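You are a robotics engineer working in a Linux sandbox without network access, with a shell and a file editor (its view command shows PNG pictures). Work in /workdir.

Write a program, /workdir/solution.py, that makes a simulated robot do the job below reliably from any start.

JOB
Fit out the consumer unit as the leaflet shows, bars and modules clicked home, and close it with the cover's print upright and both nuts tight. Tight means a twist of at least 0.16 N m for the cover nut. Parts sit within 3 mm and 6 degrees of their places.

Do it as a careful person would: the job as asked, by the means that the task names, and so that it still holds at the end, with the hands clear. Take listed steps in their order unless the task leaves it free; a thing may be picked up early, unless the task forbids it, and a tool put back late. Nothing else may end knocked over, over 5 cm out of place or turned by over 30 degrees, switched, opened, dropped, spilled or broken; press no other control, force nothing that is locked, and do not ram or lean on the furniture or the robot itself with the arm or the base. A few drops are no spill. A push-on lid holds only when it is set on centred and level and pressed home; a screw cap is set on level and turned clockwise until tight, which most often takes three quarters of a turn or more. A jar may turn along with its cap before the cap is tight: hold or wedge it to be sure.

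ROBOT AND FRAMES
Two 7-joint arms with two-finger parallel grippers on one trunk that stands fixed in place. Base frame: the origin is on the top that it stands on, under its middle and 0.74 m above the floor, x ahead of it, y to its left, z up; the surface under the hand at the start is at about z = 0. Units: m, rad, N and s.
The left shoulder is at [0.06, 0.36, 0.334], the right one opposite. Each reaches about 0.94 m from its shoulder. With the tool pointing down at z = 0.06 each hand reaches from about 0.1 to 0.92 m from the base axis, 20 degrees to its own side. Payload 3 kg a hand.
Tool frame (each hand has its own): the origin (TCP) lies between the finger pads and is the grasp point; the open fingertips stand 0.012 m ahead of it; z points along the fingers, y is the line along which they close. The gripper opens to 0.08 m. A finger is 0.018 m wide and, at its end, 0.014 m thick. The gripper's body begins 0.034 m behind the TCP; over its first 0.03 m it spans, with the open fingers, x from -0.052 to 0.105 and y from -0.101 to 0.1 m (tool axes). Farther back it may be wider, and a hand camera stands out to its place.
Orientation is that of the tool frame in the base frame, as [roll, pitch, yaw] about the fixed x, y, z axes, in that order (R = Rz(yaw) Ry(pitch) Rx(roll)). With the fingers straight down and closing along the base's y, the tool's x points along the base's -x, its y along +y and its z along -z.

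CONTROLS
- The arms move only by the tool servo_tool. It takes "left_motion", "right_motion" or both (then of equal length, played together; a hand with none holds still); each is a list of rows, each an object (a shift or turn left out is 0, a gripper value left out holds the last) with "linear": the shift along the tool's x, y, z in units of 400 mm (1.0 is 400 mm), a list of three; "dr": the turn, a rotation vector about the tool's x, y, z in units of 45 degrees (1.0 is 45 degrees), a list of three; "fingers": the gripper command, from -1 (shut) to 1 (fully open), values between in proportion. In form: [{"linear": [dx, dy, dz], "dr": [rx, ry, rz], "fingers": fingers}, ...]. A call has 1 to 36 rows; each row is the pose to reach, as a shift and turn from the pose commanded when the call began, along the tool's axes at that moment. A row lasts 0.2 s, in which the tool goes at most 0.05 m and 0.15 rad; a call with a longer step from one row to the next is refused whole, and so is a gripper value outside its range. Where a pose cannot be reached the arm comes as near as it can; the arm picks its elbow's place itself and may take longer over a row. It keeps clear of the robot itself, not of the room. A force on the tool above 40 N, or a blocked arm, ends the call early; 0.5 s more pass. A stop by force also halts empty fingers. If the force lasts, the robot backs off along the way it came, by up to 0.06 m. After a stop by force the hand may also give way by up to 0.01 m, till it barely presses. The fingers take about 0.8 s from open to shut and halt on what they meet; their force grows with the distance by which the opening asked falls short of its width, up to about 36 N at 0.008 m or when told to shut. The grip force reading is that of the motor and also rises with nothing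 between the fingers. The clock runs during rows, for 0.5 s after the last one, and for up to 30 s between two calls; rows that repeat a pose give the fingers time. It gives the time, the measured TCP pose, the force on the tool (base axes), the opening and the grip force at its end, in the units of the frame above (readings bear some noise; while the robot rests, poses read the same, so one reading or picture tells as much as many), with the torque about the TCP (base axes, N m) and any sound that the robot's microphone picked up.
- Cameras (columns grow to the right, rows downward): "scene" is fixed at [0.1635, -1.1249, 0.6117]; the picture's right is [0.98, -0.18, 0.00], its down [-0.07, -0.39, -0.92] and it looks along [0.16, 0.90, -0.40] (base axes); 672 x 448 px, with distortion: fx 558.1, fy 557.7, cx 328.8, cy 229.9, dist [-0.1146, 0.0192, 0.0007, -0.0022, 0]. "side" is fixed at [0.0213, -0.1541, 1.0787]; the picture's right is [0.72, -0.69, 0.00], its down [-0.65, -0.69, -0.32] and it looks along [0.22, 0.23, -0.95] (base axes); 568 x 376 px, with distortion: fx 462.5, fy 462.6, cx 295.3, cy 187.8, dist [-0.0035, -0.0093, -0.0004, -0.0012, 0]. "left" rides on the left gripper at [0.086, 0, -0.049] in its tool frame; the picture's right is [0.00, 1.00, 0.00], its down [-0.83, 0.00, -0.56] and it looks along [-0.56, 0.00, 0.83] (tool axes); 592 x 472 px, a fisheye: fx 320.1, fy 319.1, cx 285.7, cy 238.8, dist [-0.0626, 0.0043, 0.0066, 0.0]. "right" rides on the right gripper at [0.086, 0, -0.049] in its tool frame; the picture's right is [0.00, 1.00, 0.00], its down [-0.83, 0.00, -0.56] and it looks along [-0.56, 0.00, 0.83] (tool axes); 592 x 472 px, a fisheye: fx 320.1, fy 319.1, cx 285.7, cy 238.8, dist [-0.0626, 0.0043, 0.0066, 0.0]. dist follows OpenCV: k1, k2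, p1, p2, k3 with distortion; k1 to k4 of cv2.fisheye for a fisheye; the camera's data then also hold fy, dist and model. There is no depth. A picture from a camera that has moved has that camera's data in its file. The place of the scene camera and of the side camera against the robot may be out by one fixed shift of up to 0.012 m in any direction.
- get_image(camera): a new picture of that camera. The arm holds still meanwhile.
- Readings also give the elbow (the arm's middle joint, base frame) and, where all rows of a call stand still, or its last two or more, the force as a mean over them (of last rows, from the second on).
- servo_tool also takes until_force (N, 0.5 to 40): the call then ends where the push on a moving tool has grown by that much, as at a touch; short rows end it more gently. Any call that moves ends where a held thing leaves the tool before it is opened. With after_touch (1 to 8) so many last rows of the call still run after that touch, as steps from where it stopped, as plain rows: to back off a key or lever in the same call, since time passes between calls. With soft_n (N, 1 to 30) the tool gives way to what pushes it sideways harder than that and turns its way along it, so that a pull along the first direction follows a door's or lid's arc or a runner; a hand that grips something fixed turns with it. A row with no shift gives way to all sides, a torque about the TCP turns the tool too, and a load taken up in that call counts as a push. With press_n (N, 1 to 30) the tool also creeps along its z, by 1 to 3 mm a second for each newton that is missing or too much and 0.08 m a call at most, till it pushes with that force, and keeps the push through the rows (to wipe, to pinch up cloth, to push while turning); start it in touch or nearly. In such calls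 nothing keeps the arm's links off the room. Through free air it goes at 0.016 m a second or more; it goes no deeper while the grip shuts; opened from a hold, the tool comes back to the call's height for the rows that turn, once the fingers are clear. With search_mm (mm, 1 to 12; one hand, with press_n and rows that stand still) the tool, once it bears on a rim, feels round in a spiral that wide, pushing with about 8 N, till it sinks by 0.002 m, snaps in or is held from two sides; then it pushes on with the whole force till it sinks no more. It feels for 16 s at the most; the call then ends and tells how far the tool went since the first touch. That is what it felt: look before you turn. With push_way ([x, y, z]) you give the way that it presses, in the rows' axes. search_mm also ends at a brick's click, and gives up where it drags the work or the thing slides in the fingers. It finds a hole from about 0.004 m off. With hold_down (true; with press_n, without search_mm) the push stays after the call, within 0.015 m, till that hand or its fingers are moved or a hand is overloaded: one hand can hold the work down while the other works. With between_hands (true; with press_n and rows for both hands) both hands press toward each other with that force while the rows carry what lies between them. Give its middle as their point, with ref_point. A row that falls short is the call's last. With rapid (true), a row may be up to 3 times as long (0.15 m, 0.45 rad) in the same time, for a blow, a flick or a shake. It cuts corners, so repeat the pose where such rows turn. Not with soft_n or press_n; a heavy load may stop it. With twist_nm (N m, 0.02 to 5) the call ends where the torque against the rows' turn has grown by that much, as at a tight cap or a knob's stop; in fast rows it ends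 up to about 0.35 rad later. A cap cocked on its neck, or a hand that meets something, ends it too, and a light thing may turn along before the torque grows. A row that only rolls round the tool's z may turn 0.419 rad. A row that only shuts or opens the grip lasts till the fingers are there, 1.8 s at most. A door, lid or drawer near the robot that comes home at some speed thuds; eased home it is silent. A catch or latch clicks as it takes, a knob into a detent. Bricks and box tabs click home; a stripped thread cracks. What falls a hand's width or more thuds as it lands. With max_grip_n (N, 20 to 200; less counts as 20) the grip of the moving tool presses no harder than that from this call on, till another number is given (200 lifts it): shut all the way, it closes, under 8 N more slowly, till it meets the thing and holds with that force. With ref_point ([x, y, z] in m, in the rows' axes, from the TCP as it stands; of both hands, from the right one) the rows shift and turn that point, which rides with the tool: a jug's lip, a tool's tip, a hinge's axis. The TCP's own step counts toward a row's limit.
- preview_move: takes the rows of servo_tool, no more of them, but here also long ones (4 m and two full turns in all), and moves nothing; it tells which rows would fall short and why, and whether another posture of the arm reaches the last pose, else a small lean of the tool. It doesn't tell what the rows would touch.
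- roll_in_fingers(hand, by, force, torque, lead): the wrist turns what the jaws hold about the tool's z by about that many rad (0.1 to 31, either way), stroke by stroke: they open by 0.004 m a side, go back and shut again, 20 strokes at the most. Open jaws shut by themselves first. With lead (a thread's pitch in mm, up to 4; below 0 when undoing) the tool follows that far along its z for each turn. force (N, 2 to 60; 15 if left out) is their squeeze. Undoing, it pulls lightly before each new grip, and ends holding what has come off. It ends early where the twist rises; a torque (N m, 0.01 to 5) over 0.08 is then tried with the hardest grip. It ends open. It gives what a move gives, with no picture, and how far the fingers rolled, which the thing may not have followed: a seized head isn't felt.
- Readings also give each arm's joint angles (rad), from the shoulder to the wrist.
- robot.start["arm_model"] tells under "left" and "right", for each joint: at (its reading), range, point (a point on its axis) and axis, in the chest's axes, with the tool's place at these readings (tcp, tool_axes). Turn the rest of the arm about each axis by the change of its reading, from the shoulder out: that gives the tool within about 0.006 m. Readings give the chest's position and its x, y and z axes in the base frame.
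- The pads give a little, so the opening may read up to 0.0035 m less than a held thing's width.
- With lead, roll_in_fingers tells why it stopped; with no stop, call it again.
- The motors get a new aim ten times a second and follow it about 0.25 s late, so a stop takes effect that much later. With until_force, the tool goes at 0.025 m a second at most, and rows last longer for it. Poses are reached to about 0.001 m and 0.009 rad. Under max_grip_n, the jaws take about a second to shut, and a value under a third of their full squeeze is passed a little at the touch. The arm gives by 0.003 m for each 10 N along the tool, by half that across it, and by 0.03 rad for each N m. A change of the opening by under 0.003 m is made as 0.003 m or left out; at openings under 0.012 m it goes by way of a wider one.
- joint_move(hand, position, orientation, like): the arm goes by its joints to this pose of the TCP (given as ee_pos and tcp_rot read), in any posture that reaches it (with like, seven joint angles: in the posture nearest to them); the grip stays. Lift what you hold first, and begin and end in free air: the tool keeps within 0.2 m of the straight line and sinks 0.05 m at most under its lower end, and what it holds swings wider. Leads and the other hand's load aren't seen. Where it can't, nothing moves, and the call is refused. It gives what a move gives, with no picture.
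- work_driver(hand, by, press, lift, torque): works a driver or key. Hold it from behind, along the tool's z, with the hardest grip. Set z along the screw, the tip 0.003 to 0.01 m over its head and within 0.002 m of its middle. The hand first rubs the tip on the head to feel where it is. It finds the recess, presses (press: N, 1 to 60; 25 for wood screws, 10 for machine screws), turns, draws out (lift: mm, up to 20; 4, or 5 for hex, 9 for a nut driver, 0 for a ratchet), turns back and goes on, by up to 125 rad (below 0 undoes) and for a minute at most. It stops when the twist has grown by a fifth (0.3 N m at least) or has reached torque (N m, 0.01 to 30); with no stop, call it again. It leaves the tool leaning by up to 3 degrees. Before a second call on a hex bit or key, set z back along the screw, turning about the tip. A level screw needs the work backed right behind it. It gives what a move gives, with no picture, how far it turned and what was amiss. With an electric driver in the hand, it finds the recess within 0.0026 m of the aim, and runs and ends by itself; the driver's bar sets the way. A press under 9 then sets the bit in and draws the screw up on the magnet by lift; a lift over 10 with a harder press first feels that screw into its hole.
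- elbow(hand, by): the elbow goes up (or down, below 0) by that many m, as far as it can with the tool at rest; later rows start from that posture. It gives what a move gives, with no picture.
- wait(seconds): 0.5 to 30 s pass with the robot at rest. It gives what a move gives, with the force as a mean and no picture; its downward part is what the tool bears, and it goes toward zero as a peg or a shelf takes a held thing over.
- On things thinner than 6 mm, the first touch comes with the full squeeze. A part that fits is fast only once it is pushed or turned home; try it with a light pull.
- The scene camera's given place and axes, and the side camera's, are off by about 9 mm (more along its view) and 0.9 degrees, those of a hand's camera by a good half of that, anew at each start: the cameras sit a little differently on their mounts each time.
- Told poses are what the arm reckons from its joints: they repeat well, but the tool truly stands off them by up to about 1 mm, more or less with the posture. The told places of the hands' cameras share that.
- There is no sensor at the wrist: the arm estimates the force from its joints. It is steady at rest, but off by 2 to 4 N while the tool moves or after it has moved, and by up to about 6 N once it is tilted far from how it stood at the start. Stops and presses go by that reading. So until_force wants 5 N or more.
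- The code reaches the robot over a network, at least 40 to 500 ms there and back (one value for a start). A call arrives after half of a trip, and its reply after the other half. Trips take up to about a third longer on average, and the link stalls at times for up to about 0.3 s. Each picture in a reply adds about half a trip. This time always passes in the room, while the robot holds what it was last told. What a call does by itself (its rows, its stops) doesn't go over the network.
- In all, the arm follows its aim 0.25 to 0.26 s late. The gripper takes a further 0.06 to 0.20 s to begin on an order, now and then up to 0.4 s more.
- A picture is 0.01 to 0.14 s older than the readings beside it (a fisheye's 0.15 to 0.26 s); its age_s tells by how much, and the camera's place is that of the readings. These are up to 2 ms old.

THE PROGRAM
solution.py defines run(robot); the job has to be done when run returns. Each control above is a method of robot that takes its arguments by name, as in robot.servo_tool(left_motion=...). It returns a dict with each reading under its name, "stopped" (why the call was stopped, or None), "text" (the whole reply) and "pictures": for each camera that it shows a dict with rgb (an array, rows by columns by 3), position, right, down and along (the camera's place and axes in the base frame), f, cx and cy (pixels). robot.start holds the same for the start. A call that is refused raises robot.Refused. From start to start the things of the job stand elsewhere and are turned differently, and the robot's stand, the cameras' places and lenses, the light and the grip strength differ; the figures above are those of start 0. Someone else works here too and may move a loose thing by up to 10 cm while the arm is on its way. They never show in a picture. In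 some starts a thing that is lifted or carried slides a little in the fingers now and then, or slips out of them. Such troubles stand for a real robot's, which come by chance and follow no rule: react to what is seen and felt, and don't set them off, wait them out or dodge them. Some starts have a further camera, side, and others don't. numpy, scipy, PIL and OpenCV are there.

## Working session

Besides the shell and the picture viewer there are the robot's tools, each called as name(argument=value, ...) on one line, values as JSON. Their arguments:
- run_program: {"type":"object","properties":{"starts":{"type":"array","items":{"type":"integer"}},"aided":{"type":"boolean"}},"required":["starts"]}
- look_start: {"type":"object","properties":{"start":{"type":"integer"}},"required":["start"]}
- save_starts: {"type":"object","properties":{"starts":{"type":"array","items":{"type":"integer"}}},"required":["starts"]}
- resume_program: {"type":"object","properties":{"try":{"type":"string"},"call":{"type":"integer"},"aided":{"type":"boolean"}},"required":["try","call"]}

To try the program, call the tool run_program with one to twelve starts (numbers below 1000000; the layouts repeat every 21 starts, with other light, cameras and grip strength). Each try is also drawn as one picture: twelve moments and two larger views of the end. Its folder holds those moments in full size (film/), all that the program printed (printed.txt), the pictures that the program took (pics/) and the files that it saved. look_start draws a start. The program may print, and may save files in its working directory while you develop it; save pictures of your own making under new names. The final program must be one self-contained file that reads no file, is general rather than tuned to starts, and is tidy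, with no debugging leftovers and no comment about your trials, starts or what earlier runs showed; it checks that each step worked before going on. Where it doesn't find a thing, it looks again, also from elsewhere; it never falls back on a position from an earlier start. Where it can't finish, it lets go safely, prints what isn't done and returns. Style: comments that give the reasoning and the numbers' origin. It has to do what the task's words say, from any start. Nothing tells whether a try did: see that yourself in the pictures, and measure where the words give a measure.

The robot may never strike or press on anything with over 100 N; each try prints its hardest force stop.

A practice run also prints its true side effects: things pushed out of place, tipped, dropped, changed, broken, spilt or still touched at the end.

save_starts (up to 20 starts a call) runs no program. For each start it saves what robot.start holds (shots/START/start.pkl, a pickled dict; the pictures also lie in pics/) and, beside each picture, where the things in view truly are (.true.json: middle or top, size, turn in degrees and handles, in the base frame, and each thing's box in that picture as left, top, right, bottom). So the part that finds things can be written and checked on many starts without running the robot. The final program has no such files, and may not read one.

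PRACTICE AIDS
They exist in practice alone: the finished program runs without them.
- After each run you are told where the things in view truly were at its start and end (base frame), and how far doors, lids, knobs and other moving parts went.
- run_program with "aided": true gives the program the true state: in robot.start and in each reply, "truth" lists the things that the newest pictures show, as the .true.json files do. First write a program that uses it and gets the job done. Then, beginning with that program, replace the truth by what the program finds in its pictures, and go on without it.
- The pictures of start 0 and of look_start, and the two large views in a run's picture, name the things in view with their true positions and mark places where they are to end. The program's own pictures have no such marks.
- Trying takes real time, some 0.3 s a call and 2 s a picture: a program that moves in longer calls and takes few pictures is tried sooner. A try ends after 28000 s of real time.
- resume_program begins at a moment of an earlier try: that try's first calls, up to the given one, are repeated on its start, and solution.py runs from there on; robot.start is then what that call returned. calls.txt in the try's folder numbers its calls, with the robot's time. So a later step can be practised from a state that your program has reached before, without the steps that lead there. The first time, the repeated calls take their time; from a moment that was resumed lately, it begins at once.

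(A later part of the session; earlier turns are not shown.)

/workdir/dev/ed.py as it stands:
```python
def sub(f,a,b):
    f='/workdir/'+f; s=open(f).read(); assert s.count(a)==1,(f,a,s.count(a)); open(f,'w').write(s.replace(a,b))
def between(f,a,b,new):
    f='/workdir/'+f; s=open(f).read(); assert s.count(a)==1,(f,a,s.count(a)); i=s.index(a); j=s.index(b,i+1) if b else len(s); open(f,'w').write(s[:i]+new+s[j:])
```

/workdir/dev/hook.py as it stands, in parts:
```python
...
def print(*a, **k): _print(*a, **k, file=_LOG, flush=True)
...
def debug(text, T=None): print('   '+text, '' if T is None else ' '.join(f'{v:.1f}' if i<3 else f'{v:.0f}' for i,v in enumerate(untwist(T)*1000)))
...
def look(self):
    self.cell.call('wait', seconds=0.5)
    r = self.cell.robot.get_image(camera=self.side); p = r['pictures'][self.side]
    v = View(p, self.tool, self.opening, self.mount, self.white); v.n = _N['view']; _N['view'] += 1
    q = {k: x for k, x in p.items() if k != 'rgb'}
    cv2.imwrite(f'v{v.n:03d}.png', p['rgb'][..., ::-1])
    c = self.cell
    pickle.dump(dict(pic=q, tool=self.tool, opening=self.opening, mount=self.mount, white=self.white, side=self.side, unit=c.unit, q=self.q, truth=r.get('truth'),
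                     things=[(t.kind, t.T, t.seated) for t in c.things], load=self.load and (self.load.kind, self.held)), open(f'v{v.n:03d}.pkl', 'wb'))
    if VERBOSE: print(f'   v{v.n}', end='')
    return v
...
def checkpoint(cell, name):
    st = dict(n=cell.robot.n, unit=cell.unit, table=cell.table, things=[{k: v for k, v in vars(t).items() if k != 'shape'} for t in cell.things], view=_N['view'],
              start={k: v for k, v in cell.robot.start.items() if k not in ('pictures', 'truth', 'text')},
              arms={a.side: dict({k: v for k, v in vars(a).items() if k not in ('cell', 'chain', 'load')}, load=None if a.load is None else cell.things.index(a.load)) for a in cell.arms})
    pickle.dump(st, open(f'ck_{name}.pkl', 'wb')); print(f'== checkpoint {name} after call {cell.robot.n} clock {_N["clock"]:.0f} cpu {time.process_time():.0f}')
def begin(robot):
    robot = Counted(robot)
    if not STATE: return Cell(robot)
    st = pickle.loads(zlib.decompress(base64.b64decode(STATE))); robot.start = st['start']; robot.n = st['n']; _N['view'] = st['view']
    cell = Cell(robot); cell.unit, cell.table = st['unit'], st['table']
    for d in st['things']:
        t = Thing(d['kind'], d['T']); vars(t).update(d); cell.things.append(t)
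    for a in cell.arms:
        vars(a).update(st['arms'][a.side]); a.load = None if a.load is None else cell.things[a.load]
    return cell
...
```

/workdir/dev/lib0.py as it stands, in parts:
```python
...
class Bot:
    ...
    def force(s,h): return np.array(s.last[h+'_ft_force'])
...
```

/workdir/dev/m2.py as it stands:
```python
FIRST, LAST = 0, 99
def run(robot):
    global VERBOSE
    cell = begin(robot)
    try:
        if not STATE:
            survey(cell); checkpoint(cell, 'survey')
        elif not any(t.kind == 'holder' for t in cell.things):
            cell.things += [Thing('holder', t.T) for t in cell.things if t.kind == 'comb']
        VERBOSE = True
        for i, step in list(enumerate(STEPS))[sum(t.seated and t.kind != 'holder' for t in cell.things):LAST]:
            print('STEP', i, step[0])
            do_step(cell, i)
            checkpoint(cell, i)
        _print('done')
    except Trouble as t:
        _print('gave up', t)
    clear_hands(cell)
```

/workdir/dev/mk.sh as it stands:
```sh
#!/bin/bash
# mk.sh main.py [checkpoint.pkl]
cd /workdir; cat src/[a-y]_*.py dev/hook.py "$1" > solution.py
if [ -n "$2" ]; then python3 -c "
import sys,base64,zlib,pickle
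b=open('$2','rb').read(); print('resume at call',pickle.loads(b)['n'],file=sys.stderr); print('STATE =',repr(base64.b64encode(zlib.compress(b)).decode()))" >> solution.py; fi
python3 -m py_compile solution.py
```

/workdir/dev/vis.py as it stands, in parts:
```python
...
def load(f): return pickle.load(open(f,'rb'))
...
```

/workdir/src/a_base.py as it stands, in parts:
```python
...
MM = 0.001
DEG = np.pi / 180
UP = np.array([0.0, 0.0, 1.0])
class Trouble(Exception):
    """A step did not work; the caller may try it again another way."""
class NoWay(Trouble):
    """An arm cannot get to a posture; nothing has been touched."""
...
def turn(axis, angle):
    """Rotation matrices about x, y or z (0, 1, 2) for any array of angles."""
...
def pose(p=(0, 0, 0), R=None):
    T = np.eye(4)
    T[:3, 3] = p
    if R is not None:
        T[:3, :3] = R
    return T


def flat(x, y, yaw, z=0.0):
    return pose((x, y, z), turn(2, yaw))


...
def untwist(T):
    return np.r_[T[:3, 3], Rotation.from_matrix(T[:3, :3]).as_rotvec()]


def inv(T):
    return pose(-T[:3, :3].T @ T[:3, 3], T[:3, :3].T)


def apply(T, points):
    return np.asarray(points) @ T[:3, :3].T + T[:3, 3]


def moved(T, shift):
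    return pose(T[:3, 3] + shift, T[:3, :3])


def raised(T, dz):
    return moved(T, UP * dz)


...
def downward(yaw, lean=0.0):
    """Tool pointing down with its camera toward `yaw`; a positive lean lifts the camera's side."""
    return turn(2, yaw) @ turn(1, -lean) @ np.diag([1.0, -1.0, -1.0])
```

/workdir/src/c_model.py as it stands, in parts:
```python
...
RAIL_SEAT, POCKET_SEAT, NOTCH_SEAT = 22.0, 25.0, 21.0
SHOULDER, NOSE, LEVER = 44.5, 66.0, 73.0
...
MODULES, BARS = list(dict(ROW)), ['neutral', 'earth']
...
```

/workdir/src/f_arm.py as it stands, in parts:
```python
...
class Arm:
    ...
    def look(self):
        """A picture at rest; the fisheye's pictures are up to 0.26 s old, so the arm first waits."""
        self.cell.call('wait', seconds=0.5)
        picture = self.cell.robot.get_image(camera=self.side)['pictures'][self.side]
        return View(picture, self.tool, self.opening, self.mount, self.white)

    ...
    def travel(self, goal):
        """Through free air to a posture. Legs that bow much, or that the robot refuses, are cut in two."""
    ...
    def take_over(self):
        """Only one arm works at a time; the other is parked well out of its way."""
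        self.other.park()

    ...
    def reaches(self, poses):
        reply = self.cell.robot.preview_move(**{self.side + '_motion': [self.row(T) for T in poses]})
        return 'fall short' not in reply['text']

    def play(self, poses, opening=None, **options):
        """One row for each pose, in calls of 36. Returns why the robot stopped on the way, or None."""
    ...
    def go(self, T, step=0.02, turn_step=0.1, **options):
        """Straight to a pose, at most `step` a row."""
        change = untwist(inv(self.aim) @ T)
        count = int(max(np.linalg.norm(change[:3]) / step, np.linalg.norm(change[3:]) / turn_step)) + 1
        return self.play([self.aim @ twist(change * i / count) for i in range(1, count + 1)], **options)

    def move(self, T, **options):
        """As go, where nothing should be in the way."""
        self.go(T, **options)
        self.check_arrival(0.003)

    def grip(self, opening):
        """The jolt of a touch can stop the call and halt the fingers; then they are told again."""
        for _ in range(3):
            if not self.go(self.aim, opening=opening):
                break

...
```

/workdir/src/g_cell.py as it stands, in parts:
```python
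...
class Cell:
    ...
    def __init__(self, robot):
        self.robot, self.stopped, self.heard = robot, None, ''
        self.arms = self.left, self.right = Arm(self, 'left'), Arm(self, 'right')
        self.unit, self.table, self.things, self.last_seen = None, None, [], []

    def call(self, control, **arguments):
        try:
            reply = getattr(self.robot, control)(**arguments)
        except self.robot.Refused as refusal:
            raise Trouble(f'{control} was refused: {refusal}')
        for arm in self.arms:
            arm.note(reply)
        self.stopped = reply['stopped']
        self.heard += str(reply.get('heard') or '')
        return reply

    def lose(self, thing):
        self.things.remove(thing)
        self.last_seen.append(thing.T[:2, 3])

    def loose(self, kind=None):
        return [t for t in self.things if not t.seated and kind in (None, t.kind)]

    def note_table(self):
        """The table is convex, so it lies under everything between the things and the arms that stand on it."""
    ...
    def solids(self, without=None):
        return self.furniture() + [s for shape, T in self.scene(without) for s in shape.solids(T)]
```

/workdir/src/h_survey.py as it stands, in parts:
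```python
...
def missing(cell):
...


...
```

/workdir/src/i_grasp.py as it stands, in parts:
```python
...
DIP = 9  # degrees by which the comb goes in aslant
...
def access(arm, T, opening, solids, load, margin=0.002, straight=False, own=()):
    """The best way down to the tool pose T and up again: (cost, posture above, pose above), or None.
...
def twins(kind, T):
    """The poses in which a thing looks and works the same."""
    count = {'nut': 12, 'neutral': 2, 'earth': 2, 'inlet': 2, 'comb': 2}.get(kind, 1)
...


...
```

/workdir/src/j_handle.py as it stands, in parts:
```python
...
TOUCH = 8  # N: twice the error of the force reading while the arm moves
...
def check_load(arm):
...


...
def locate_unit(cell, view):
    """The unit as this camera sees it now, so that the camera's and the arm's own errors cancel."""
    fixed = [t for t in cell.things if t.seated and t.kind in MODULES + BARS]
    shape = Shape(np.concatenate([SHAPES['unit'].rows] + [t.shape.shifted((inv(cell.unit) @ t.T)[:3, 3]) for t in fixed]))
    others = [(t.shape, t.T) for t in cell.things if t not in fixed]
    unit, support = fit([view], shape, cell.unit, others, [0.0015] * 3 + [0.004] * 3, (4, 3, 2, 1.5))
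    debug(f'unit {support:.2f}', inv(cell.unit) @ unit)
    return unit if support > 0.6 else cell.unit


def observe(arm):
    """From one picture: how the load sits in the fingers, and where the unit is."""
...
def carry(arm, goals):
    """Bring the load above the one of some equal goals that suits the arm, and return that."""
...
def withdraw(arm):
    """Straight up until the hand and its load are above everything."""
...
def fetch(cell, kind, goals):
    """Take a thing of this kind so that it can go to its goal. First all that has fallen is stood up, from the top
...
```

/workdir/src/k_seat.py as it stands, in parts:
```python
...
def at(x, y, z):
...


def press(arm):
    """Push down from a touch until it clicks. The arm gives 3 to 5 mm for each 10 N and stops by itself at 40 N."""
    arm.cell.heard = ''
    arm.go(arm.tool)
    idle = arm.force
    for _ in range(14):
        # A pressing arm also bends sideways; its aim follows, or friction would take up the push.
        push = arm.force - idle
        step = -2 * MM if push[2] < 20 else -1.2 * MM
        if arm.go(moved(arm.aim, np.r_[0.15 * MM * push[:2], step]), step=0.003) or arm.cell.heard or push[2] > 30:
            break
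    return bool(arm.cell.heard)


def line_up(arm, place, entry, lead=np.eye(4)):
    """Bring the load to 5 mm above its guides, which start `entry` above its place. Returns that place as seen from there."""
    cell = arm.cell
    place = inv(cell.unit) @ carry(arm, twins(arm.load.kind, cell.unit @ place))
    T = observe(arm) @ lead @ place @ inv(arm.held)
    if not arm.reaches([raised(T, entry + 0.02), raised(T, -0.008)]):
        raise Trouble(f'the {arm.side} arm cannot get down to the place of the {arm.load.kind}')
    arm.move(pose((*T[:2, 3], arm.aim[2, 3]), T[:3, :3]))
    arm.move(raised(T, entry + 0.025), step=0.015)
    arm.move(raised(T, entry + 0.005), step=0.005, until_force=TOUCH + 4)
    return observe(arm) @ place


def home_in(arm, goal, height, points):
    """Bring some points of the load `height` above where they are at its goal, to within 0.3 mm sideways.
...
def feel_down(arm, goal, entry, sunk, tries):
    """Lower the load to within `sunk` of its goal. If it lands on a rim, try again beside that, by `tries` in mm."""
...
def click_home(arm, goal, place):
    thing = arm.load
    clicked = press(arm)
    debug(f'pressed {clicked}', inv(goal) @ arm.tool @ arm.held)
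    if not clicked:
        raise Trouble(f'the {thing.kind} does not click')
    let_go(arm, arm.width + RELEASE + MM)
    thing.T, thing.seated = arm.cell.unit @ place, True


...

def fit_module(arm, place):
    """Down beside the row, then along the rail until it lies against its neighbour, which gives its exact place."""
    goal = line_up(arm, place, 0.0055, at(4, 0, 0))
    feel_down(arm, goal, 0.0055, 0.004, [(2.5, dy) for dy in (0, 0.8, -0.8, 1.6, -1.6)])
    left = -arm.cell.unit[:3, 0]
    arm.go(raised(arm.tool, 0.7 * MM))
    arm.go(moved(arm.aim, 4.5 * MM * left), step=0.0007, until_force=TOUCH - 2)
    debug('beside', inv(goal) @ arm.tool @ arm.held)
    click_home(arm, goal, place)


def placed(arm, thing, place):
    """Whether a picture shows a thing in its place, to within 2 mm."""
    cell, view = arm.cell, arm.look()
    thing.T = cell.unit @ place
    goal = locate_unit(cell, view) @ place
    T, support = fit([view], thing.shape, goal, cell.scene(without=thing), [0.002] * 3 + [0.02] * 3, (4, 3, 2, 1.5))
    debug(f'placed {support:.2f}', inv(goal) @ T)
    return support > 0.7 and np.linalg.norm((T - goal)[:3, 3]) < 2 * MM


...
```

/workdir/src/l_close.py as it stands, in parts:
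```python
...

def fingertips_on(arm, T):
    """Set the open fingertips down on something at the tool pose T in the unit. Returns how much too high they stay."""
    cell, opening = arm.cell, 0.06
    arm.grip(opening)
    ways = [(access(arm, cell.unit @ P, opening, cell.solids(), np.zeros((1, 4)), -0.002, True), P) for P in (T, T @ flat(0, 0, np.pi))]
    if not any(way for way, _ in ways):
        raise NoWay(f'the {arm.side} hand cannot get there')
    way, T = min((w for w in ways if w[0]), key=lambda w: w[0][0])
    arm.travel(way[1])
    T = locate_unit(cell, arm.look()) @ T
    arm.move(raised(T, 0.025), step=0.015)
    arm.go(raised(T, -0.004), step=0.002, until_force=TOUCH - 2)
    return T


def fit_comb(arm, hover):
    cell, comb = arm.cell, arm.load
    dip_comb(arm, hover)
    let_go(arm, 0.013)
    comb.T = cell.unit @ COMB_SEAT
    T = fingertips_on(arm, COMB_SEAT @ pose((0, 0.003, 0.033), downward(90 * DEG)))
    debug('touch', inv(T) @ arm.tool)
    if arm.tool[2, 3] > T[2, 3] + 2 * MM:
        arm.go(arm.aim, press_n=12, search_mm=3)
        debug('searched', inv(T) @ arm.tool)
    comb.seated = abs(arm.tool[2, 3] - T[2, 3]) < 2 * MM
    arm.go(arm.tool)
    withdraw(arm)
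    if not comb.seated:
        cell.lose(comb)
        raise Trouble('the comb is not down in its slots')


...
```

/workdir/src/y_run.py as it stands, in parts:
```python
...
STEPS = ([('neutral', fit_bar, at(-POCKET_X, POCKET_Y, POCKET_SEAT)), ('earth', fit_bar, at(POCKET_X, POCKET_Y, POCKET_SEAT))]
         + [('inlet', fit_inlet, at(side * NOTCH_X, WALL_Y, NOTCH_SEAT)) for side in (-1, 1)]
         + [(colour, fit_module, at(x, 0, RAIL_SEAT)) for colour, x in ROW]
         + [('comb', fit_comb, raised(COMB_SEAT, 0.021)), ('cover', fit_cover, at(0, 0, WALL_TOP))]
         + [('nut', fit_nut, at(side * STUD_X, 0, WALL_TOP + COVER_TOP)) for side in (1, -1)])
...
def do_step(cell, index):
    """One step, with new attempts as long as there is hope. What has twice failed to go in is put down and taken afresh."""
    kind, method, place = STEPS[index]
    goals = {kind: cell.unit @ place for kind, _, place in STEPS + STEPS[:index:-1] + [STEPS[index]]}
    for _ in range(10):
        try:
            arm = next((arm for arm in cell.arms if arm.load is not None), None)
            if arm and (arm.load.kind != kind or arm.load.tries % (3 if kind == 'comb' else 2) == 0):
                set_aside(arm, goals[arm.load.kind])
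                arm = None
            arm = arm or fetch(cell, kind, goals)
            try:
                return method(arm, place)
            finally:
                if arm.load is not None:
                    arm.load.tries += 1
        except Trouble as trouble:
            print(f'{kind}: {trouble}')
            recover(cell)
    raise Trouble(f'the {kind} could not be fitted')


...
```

```bash
cd /workdir; python3 - <<'EOF'
exec(open('/workdir/dev/ed.py').read())
sub('src/g_cell.py', """        self.robot, self.stopped, self.heard = robot, None, ''
""", """        self.robot, self.stopped = robot, None
        self.clicks = 0  # how many catches hold: each snaps as it takes and pops as it lets go
""")
sub('src/g_cell.py', """        self.stopped = reply['stopped']
        self.heard += str(reply.get('heard') or '')
        return reply
""", """        self.stopped = reply['stopped']
        return self.listen(reply)

    def listen(self, reply):
        sounds = str(reply.get('heard'))
        self.clicks += sounds.count('snap') - sounds.count('pop')
        return reply

    def clipped(self):
        \"\"\"The seated things that should have clicked.\"\"\"
        return [t for t in self.things if t.seated and t.kind in MODULES + BARS]
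""")
sub('src/f_arm.py', "picture = self.cell.robot.get_image(camera=self.side)['pictures'][self.side]", "picture = self.cell.listen(self.cell.robot.get_image(camera=self.side))['pictures'][self.side]")
sub('src/f_arm.py', "        return 'fall short' not in reply['text']", "        return 'fall short' not in self.cell.listen(reply)['text']")
sub('src/j_handle.py', "    fixed = [t for t in cell.things if t.seated and t.kind in MODULES + BARS]\n", "    fixed = cell.clipped()\n")
between('src/k_seat.py', "def press(arm):", "def line_up", '''def press(arm, wanted):
    """Push down from a touch until one more catch holds, or `wanted` in all. False if 30 N are not enough.

    The arm gives 3 to 5 mm for each 10 N and stops by itself at 40 N.
    """
    arm.go(arm.tool)  # a neighbour that was pushed out of its catch snaps back now, and must not be counted
    idle, wanted = arm.force, min(wanted, arm.cell.clicks + 1)
    for _ in range(14):
        # A pressing arm also bends sideways; its aim follows, or friction would take up the push.
        push = arm.force - idle
        step = -2 * MM if push[2] < 20 else -1.2 * MM
        if arm.cell.clicks >= wanted or push[2] > 30 or arm.go(moved(arm.aim, np.r_[0.15 * MM * push[:2], step]), step=0.003):
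            break
    return arm.cell.clicks >= wanted


def fingertips_on(arm, T):
    """Set the open fingertips down on something at the tool pose T in the unit. Returns that pose as it was seen."""
    cell, opening = arm.cell, 0.06
    ways = [(access(arm, cell.unit @ P, opening, cell.solids(), np.zeros((1, 4)), -0.002, True), P) for P in (T, T @ flat(0, 0, np.pi))]
    if not any(way for way, _ in ways):
        raise NoWay(f'the {arm.side} hand cannot get there')
    way, T = min((w for w in ways if w[0]), key=lambda w: w[0][0])
    arm.take_over()
    arm.grip(opening)
    arm.travel(way[1])
    T = locate_unit(cell, arm.look()) @ T
    arm.move(raised(T, 0.025), step=0.015)
    arm.go(raised(T, -0.004), step=0.002, until_force=TOUCH - 2)
    return T


def press_again(cell):
    """While a catch is open, press one part after another, the newest first: modules on their shoulders, bars on top."""
    wanted = len(cell.clipped())
    for thing in sorted(cell.clipped(), key=lambda t: (t.kind in BARS, t.T[1, 3])):
        top, yaw = (22, 90 * DEG) if thing.kind in BARS else (SHOULDER, 0)
        for arm in cell.arms[::-1] if cell.clicks < wanted else ():
            with contextlib.suppress(NoWay):
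                fingertips_on(arm, inv(cell.unit) @ thing.T @ pose((0, 0, (top + 12) * MM), downward(yaw)))
                press(arm, wanted)
                withdraw(arm)
                break
    if cell.clicks < wanted:
        print('All parts have been pressed again, but one click is still missing.')
    cell.clicks = wanted


''')
sub('src/k_seat.py', "    clicked = press(arm)\n", "    clicked = press(arm, len(arm.cell.clipped()) + 1)\n")
between('src/k_seat.py', "def fit_module(", "def placed", '''def fit_module(arm, place):
    """Down beside the row, then along the rail to its place; the catch takes within about 1.5 mm of that.

    If it has not clicked before, the module goes on till the tool lags behind its aim, at its neighbour.
    """
    goal, left = line_up(arm, place, 0.0055, at(4, 0, 0)), -arm.cell.unit[:3, 0]
    feel_down(arm, goal, 0.0055, 0.004, [(2.5, dy) for dy in (0, 0.8, -0.8, 1.6, -1.6)])
    arm.go(raised(arm.tool, 0.7 * MM))
    for _ in range(10):
        gap, lag = np.array([goal - arm.tool @ arm.held, arm.aim - arm.tool])[:, :3, 3] @ left / MM
        if gap < (-2 if arm.load.tries else 0.2) or lag > 1.5:
            break
        arm.go(moved(arm.aim, max(gap - lag - 0.8, 0.5) * MM * left), step=0.0007)
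    debug(f'beside lag {lag:.1f}', inv(goal) @ arm.tool @ arm.held)
    click_home(arm, goal, place)


''')
between('src/l_close.py', "def fingertips_on(", "def fit_comb", "")
sub('src/y_run.py', """                arm = None
            arm = arm or fetch""", """                arm = None
            if not arm:
                press_again(cell)
            arm = arm or fetch""")
sub('dev/hook.py', "r = self.cell.robot.get_image(camera=self.side); p", "r = self.cell.listen(self.cell.robot.get_image(camera=self.side)); p")
sub('dev/hook.py', "    for a in cell.arms:\n        vars(a)", "    cell.clicks = st.get('clicks', len(cell.clipped()))\n    for a in cell.arms:\n        vars(a)")
sub('dev/hook.py', "st = dict(n=cell.robot.n, ", "st = dict(n=cell.robot.n, clicks=cell.clicks, ")
EOF
cat > dev/m3.py <<'EOF'
def run(robot):
    global VERBOSE
    cell = begin(robot); VERBOSE = 1
    cell.clicks -= 2
    press_again(cell); checkpoint(cell, 'pressed')
    goals = {kind: cell.unit @ place for kind, _, place in STEPS}
    arm = fetch(cell, 'comb', goals); hover = STEPS[15][2]
    hover = inv(cell.unit) @ carry(arm, twins('comb', cell.unit @ hover))
    above = arm.aim
    for miss in (0, 0, 1.0, 0, 9):
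        arm.move(above)
        arm.move(moved(above, -0.095 * cell.unit[:3, 1])); observe(arm); arm.move(above)
        arm.move(raised(cell.unit @ hover @ inv(arm.held), 0.012), step=0.015)
        unit = locate_unit(cell, arm.look())
        end = np.sign(inv(arm.held)[0, 3]); far = at(-54 * end, 0, 0)
        goal = unit @ hover @ at(0.5 * end + miss * end, 0, 0) @ far @ pose(R=turn(1, -end * DIP * DEG)) @ inv(far)
        tips = apply(inv(unit) @ goal @ inv(arm.held), [(-0.009, 0, 0.012), (0.009, 0, 0.012)])[:, 2].min()
        T = home_in(arm, raised(goal, (RAIL_SEAT + NOSE + 1) * MM - tips), 0.009, far[None, :3, 3]) @ inv(arm.held)
        along, across = unit[:3, 0] * MM, unit[:3, 1] * MM
        def side(T):
            for seq in ((1, 1.6, 2.2, 2.8), (-1, -1.6, -2.2, -2.8), (0,)):
                out = []
                for x in seq:
                    arm.go(moved(T, x * along), step=0.001)
                    out.append(f'{x}: p{(arm.tool-T)[:3,3] @ along/MM/MM:.1f} F{arm.force @ along/MM:.1f} z{arm.force[2]:.0f} t{arm.torque[0]:.2f}')
                print('     ', ' | '.join(out))
        VERBOSE = 0
        print('miss', miss, 'air'); side(raised(T, 0.009))
        weave = [(0, 7), (0, 5.5), (0, 4.5), (1, 4.2), (1.8, 4), (0.6, 3.7), (-0.6, 3.4), (-1.8, 3), (-0.6, 2.6), (0, 2), (0, 1), (0, 0)]
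        blocked = arm.play([moved(T, y * across + z * MM * UP) for y, z in weave], until_force=TOUCH + 4)
        print('dip', bool(blocked), arm.force, arm.torque, untwist(inv(T) @ arm.tool) * 1000); side(T)
        arm.move(raised(T, 0.012), step=0.003)
    arm.move(above); arm.move(moved(above, -0.095 * cell.unit[:3, 1])); observe(arm)
EOF
dev/mk.sh dev/m3.py runs/034_start0/ck_14.pkl
```

```text
resume at call 744
```

resume_program(try="034_start0", call=744, aided=true)

```text
start 0: the program ran to its end; ended at 1529 s after 222 calls; force stops 0; side effects: cu busbar is still touched; picture: runs/035_start0/film.png
truly, at the start (base frame, m): cable inlet middle [0.166, 0.137, 0.012], turned -92.0 degrees; cable inlet middle [0.208, 0.014, 0.012], turned -101.0 degrees; comb busbar middle [0.485, -0.17, 0.015], turned -90.0 degrees; consumer unit cover middle [0.396, 0.43, 0.028], turned -83.0 degrees; neutral bar middle [0.164, 0.264, 0.011], turned -122.0 degrees; earth bar middle [0.252, 0.406, 0.011], turned -110.0 degrees; red main switch middle [0.376, -0.231, 0.037], turned -92.0 degrees; yellow trip switch middle [0.394, -0.103, 0.037], turned -107.0 degrees; purple marked breaker middle [0.251, -0.254, 0.037], turned -94.0 degrees; blue marked breaker middle [0.224, -0.096, 0.037], turned -100.0 degrees; blue marked breaker middle [0.137, -0.246, 0.037], turned -113.0 degrees; black marked breaker middle [0.259, -0.199, 0.037], turned -97.0 degrees; green marked breaker middle [0.25, -0.321, 0.037], turned -65.0 degrees; green marked breaker middle [0.282, -0.149, 0.037], turned -80.0 degrees; stair timer module middle [0.393, -0.168, 0.035], turned -98.0 degrees; blank module middle [0.402, -0.306, 0.033], turned -99.0 degrees
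truly, at the end (base frame, m): cable inlet middle [0.271, 0.04, 0.033], turned -89.0 degrees; cable inlet middle [0.271, 0.16, 0.033], turned 90.0 degrees; comb busbar middle [0.228, 0.099, 0.15], turned 90.0 degrees; consumer unit cover middle [0.396, 0.43, 0.028], turned -83.0 degrees; neutral bar middle [0.422, 0.16, 0.036], turned -90.0 degrees; earth bar middle [0.422, 0.04, 0.037], turned -90.0 degrees; red main switch middle [0.36, 0.199, 0.059], turned -90.0 degrees; yellow trip switch middle [0.36, 0.163, 0.06], turned -90.0 degrees; purple marked breaker middle [0.381, -0.218, 0.009], turned 44.0 degrees; blue marked breaker middle [0.36, 0.12, 0.059], turned -91.0 degrees; blue marked breaker middle [0.36, 0.1, 0.06], turned -92.0 degrees; black marked breaker middle [0.36, 0.082, 0.06], turned -92.0 degrees; green marked breaker middle [0.36, 0.046, 0.06], turned -91.0 degrees; green marked breaker middle [0.36, 0.064, 0.06], turned -92.0 degrees; stair timer module middle [0.36, 0.028, 0.057], turned -90.0 degrees; blank module middle [0.36, 0.01, 0.055], turned -90.0 degrees
```

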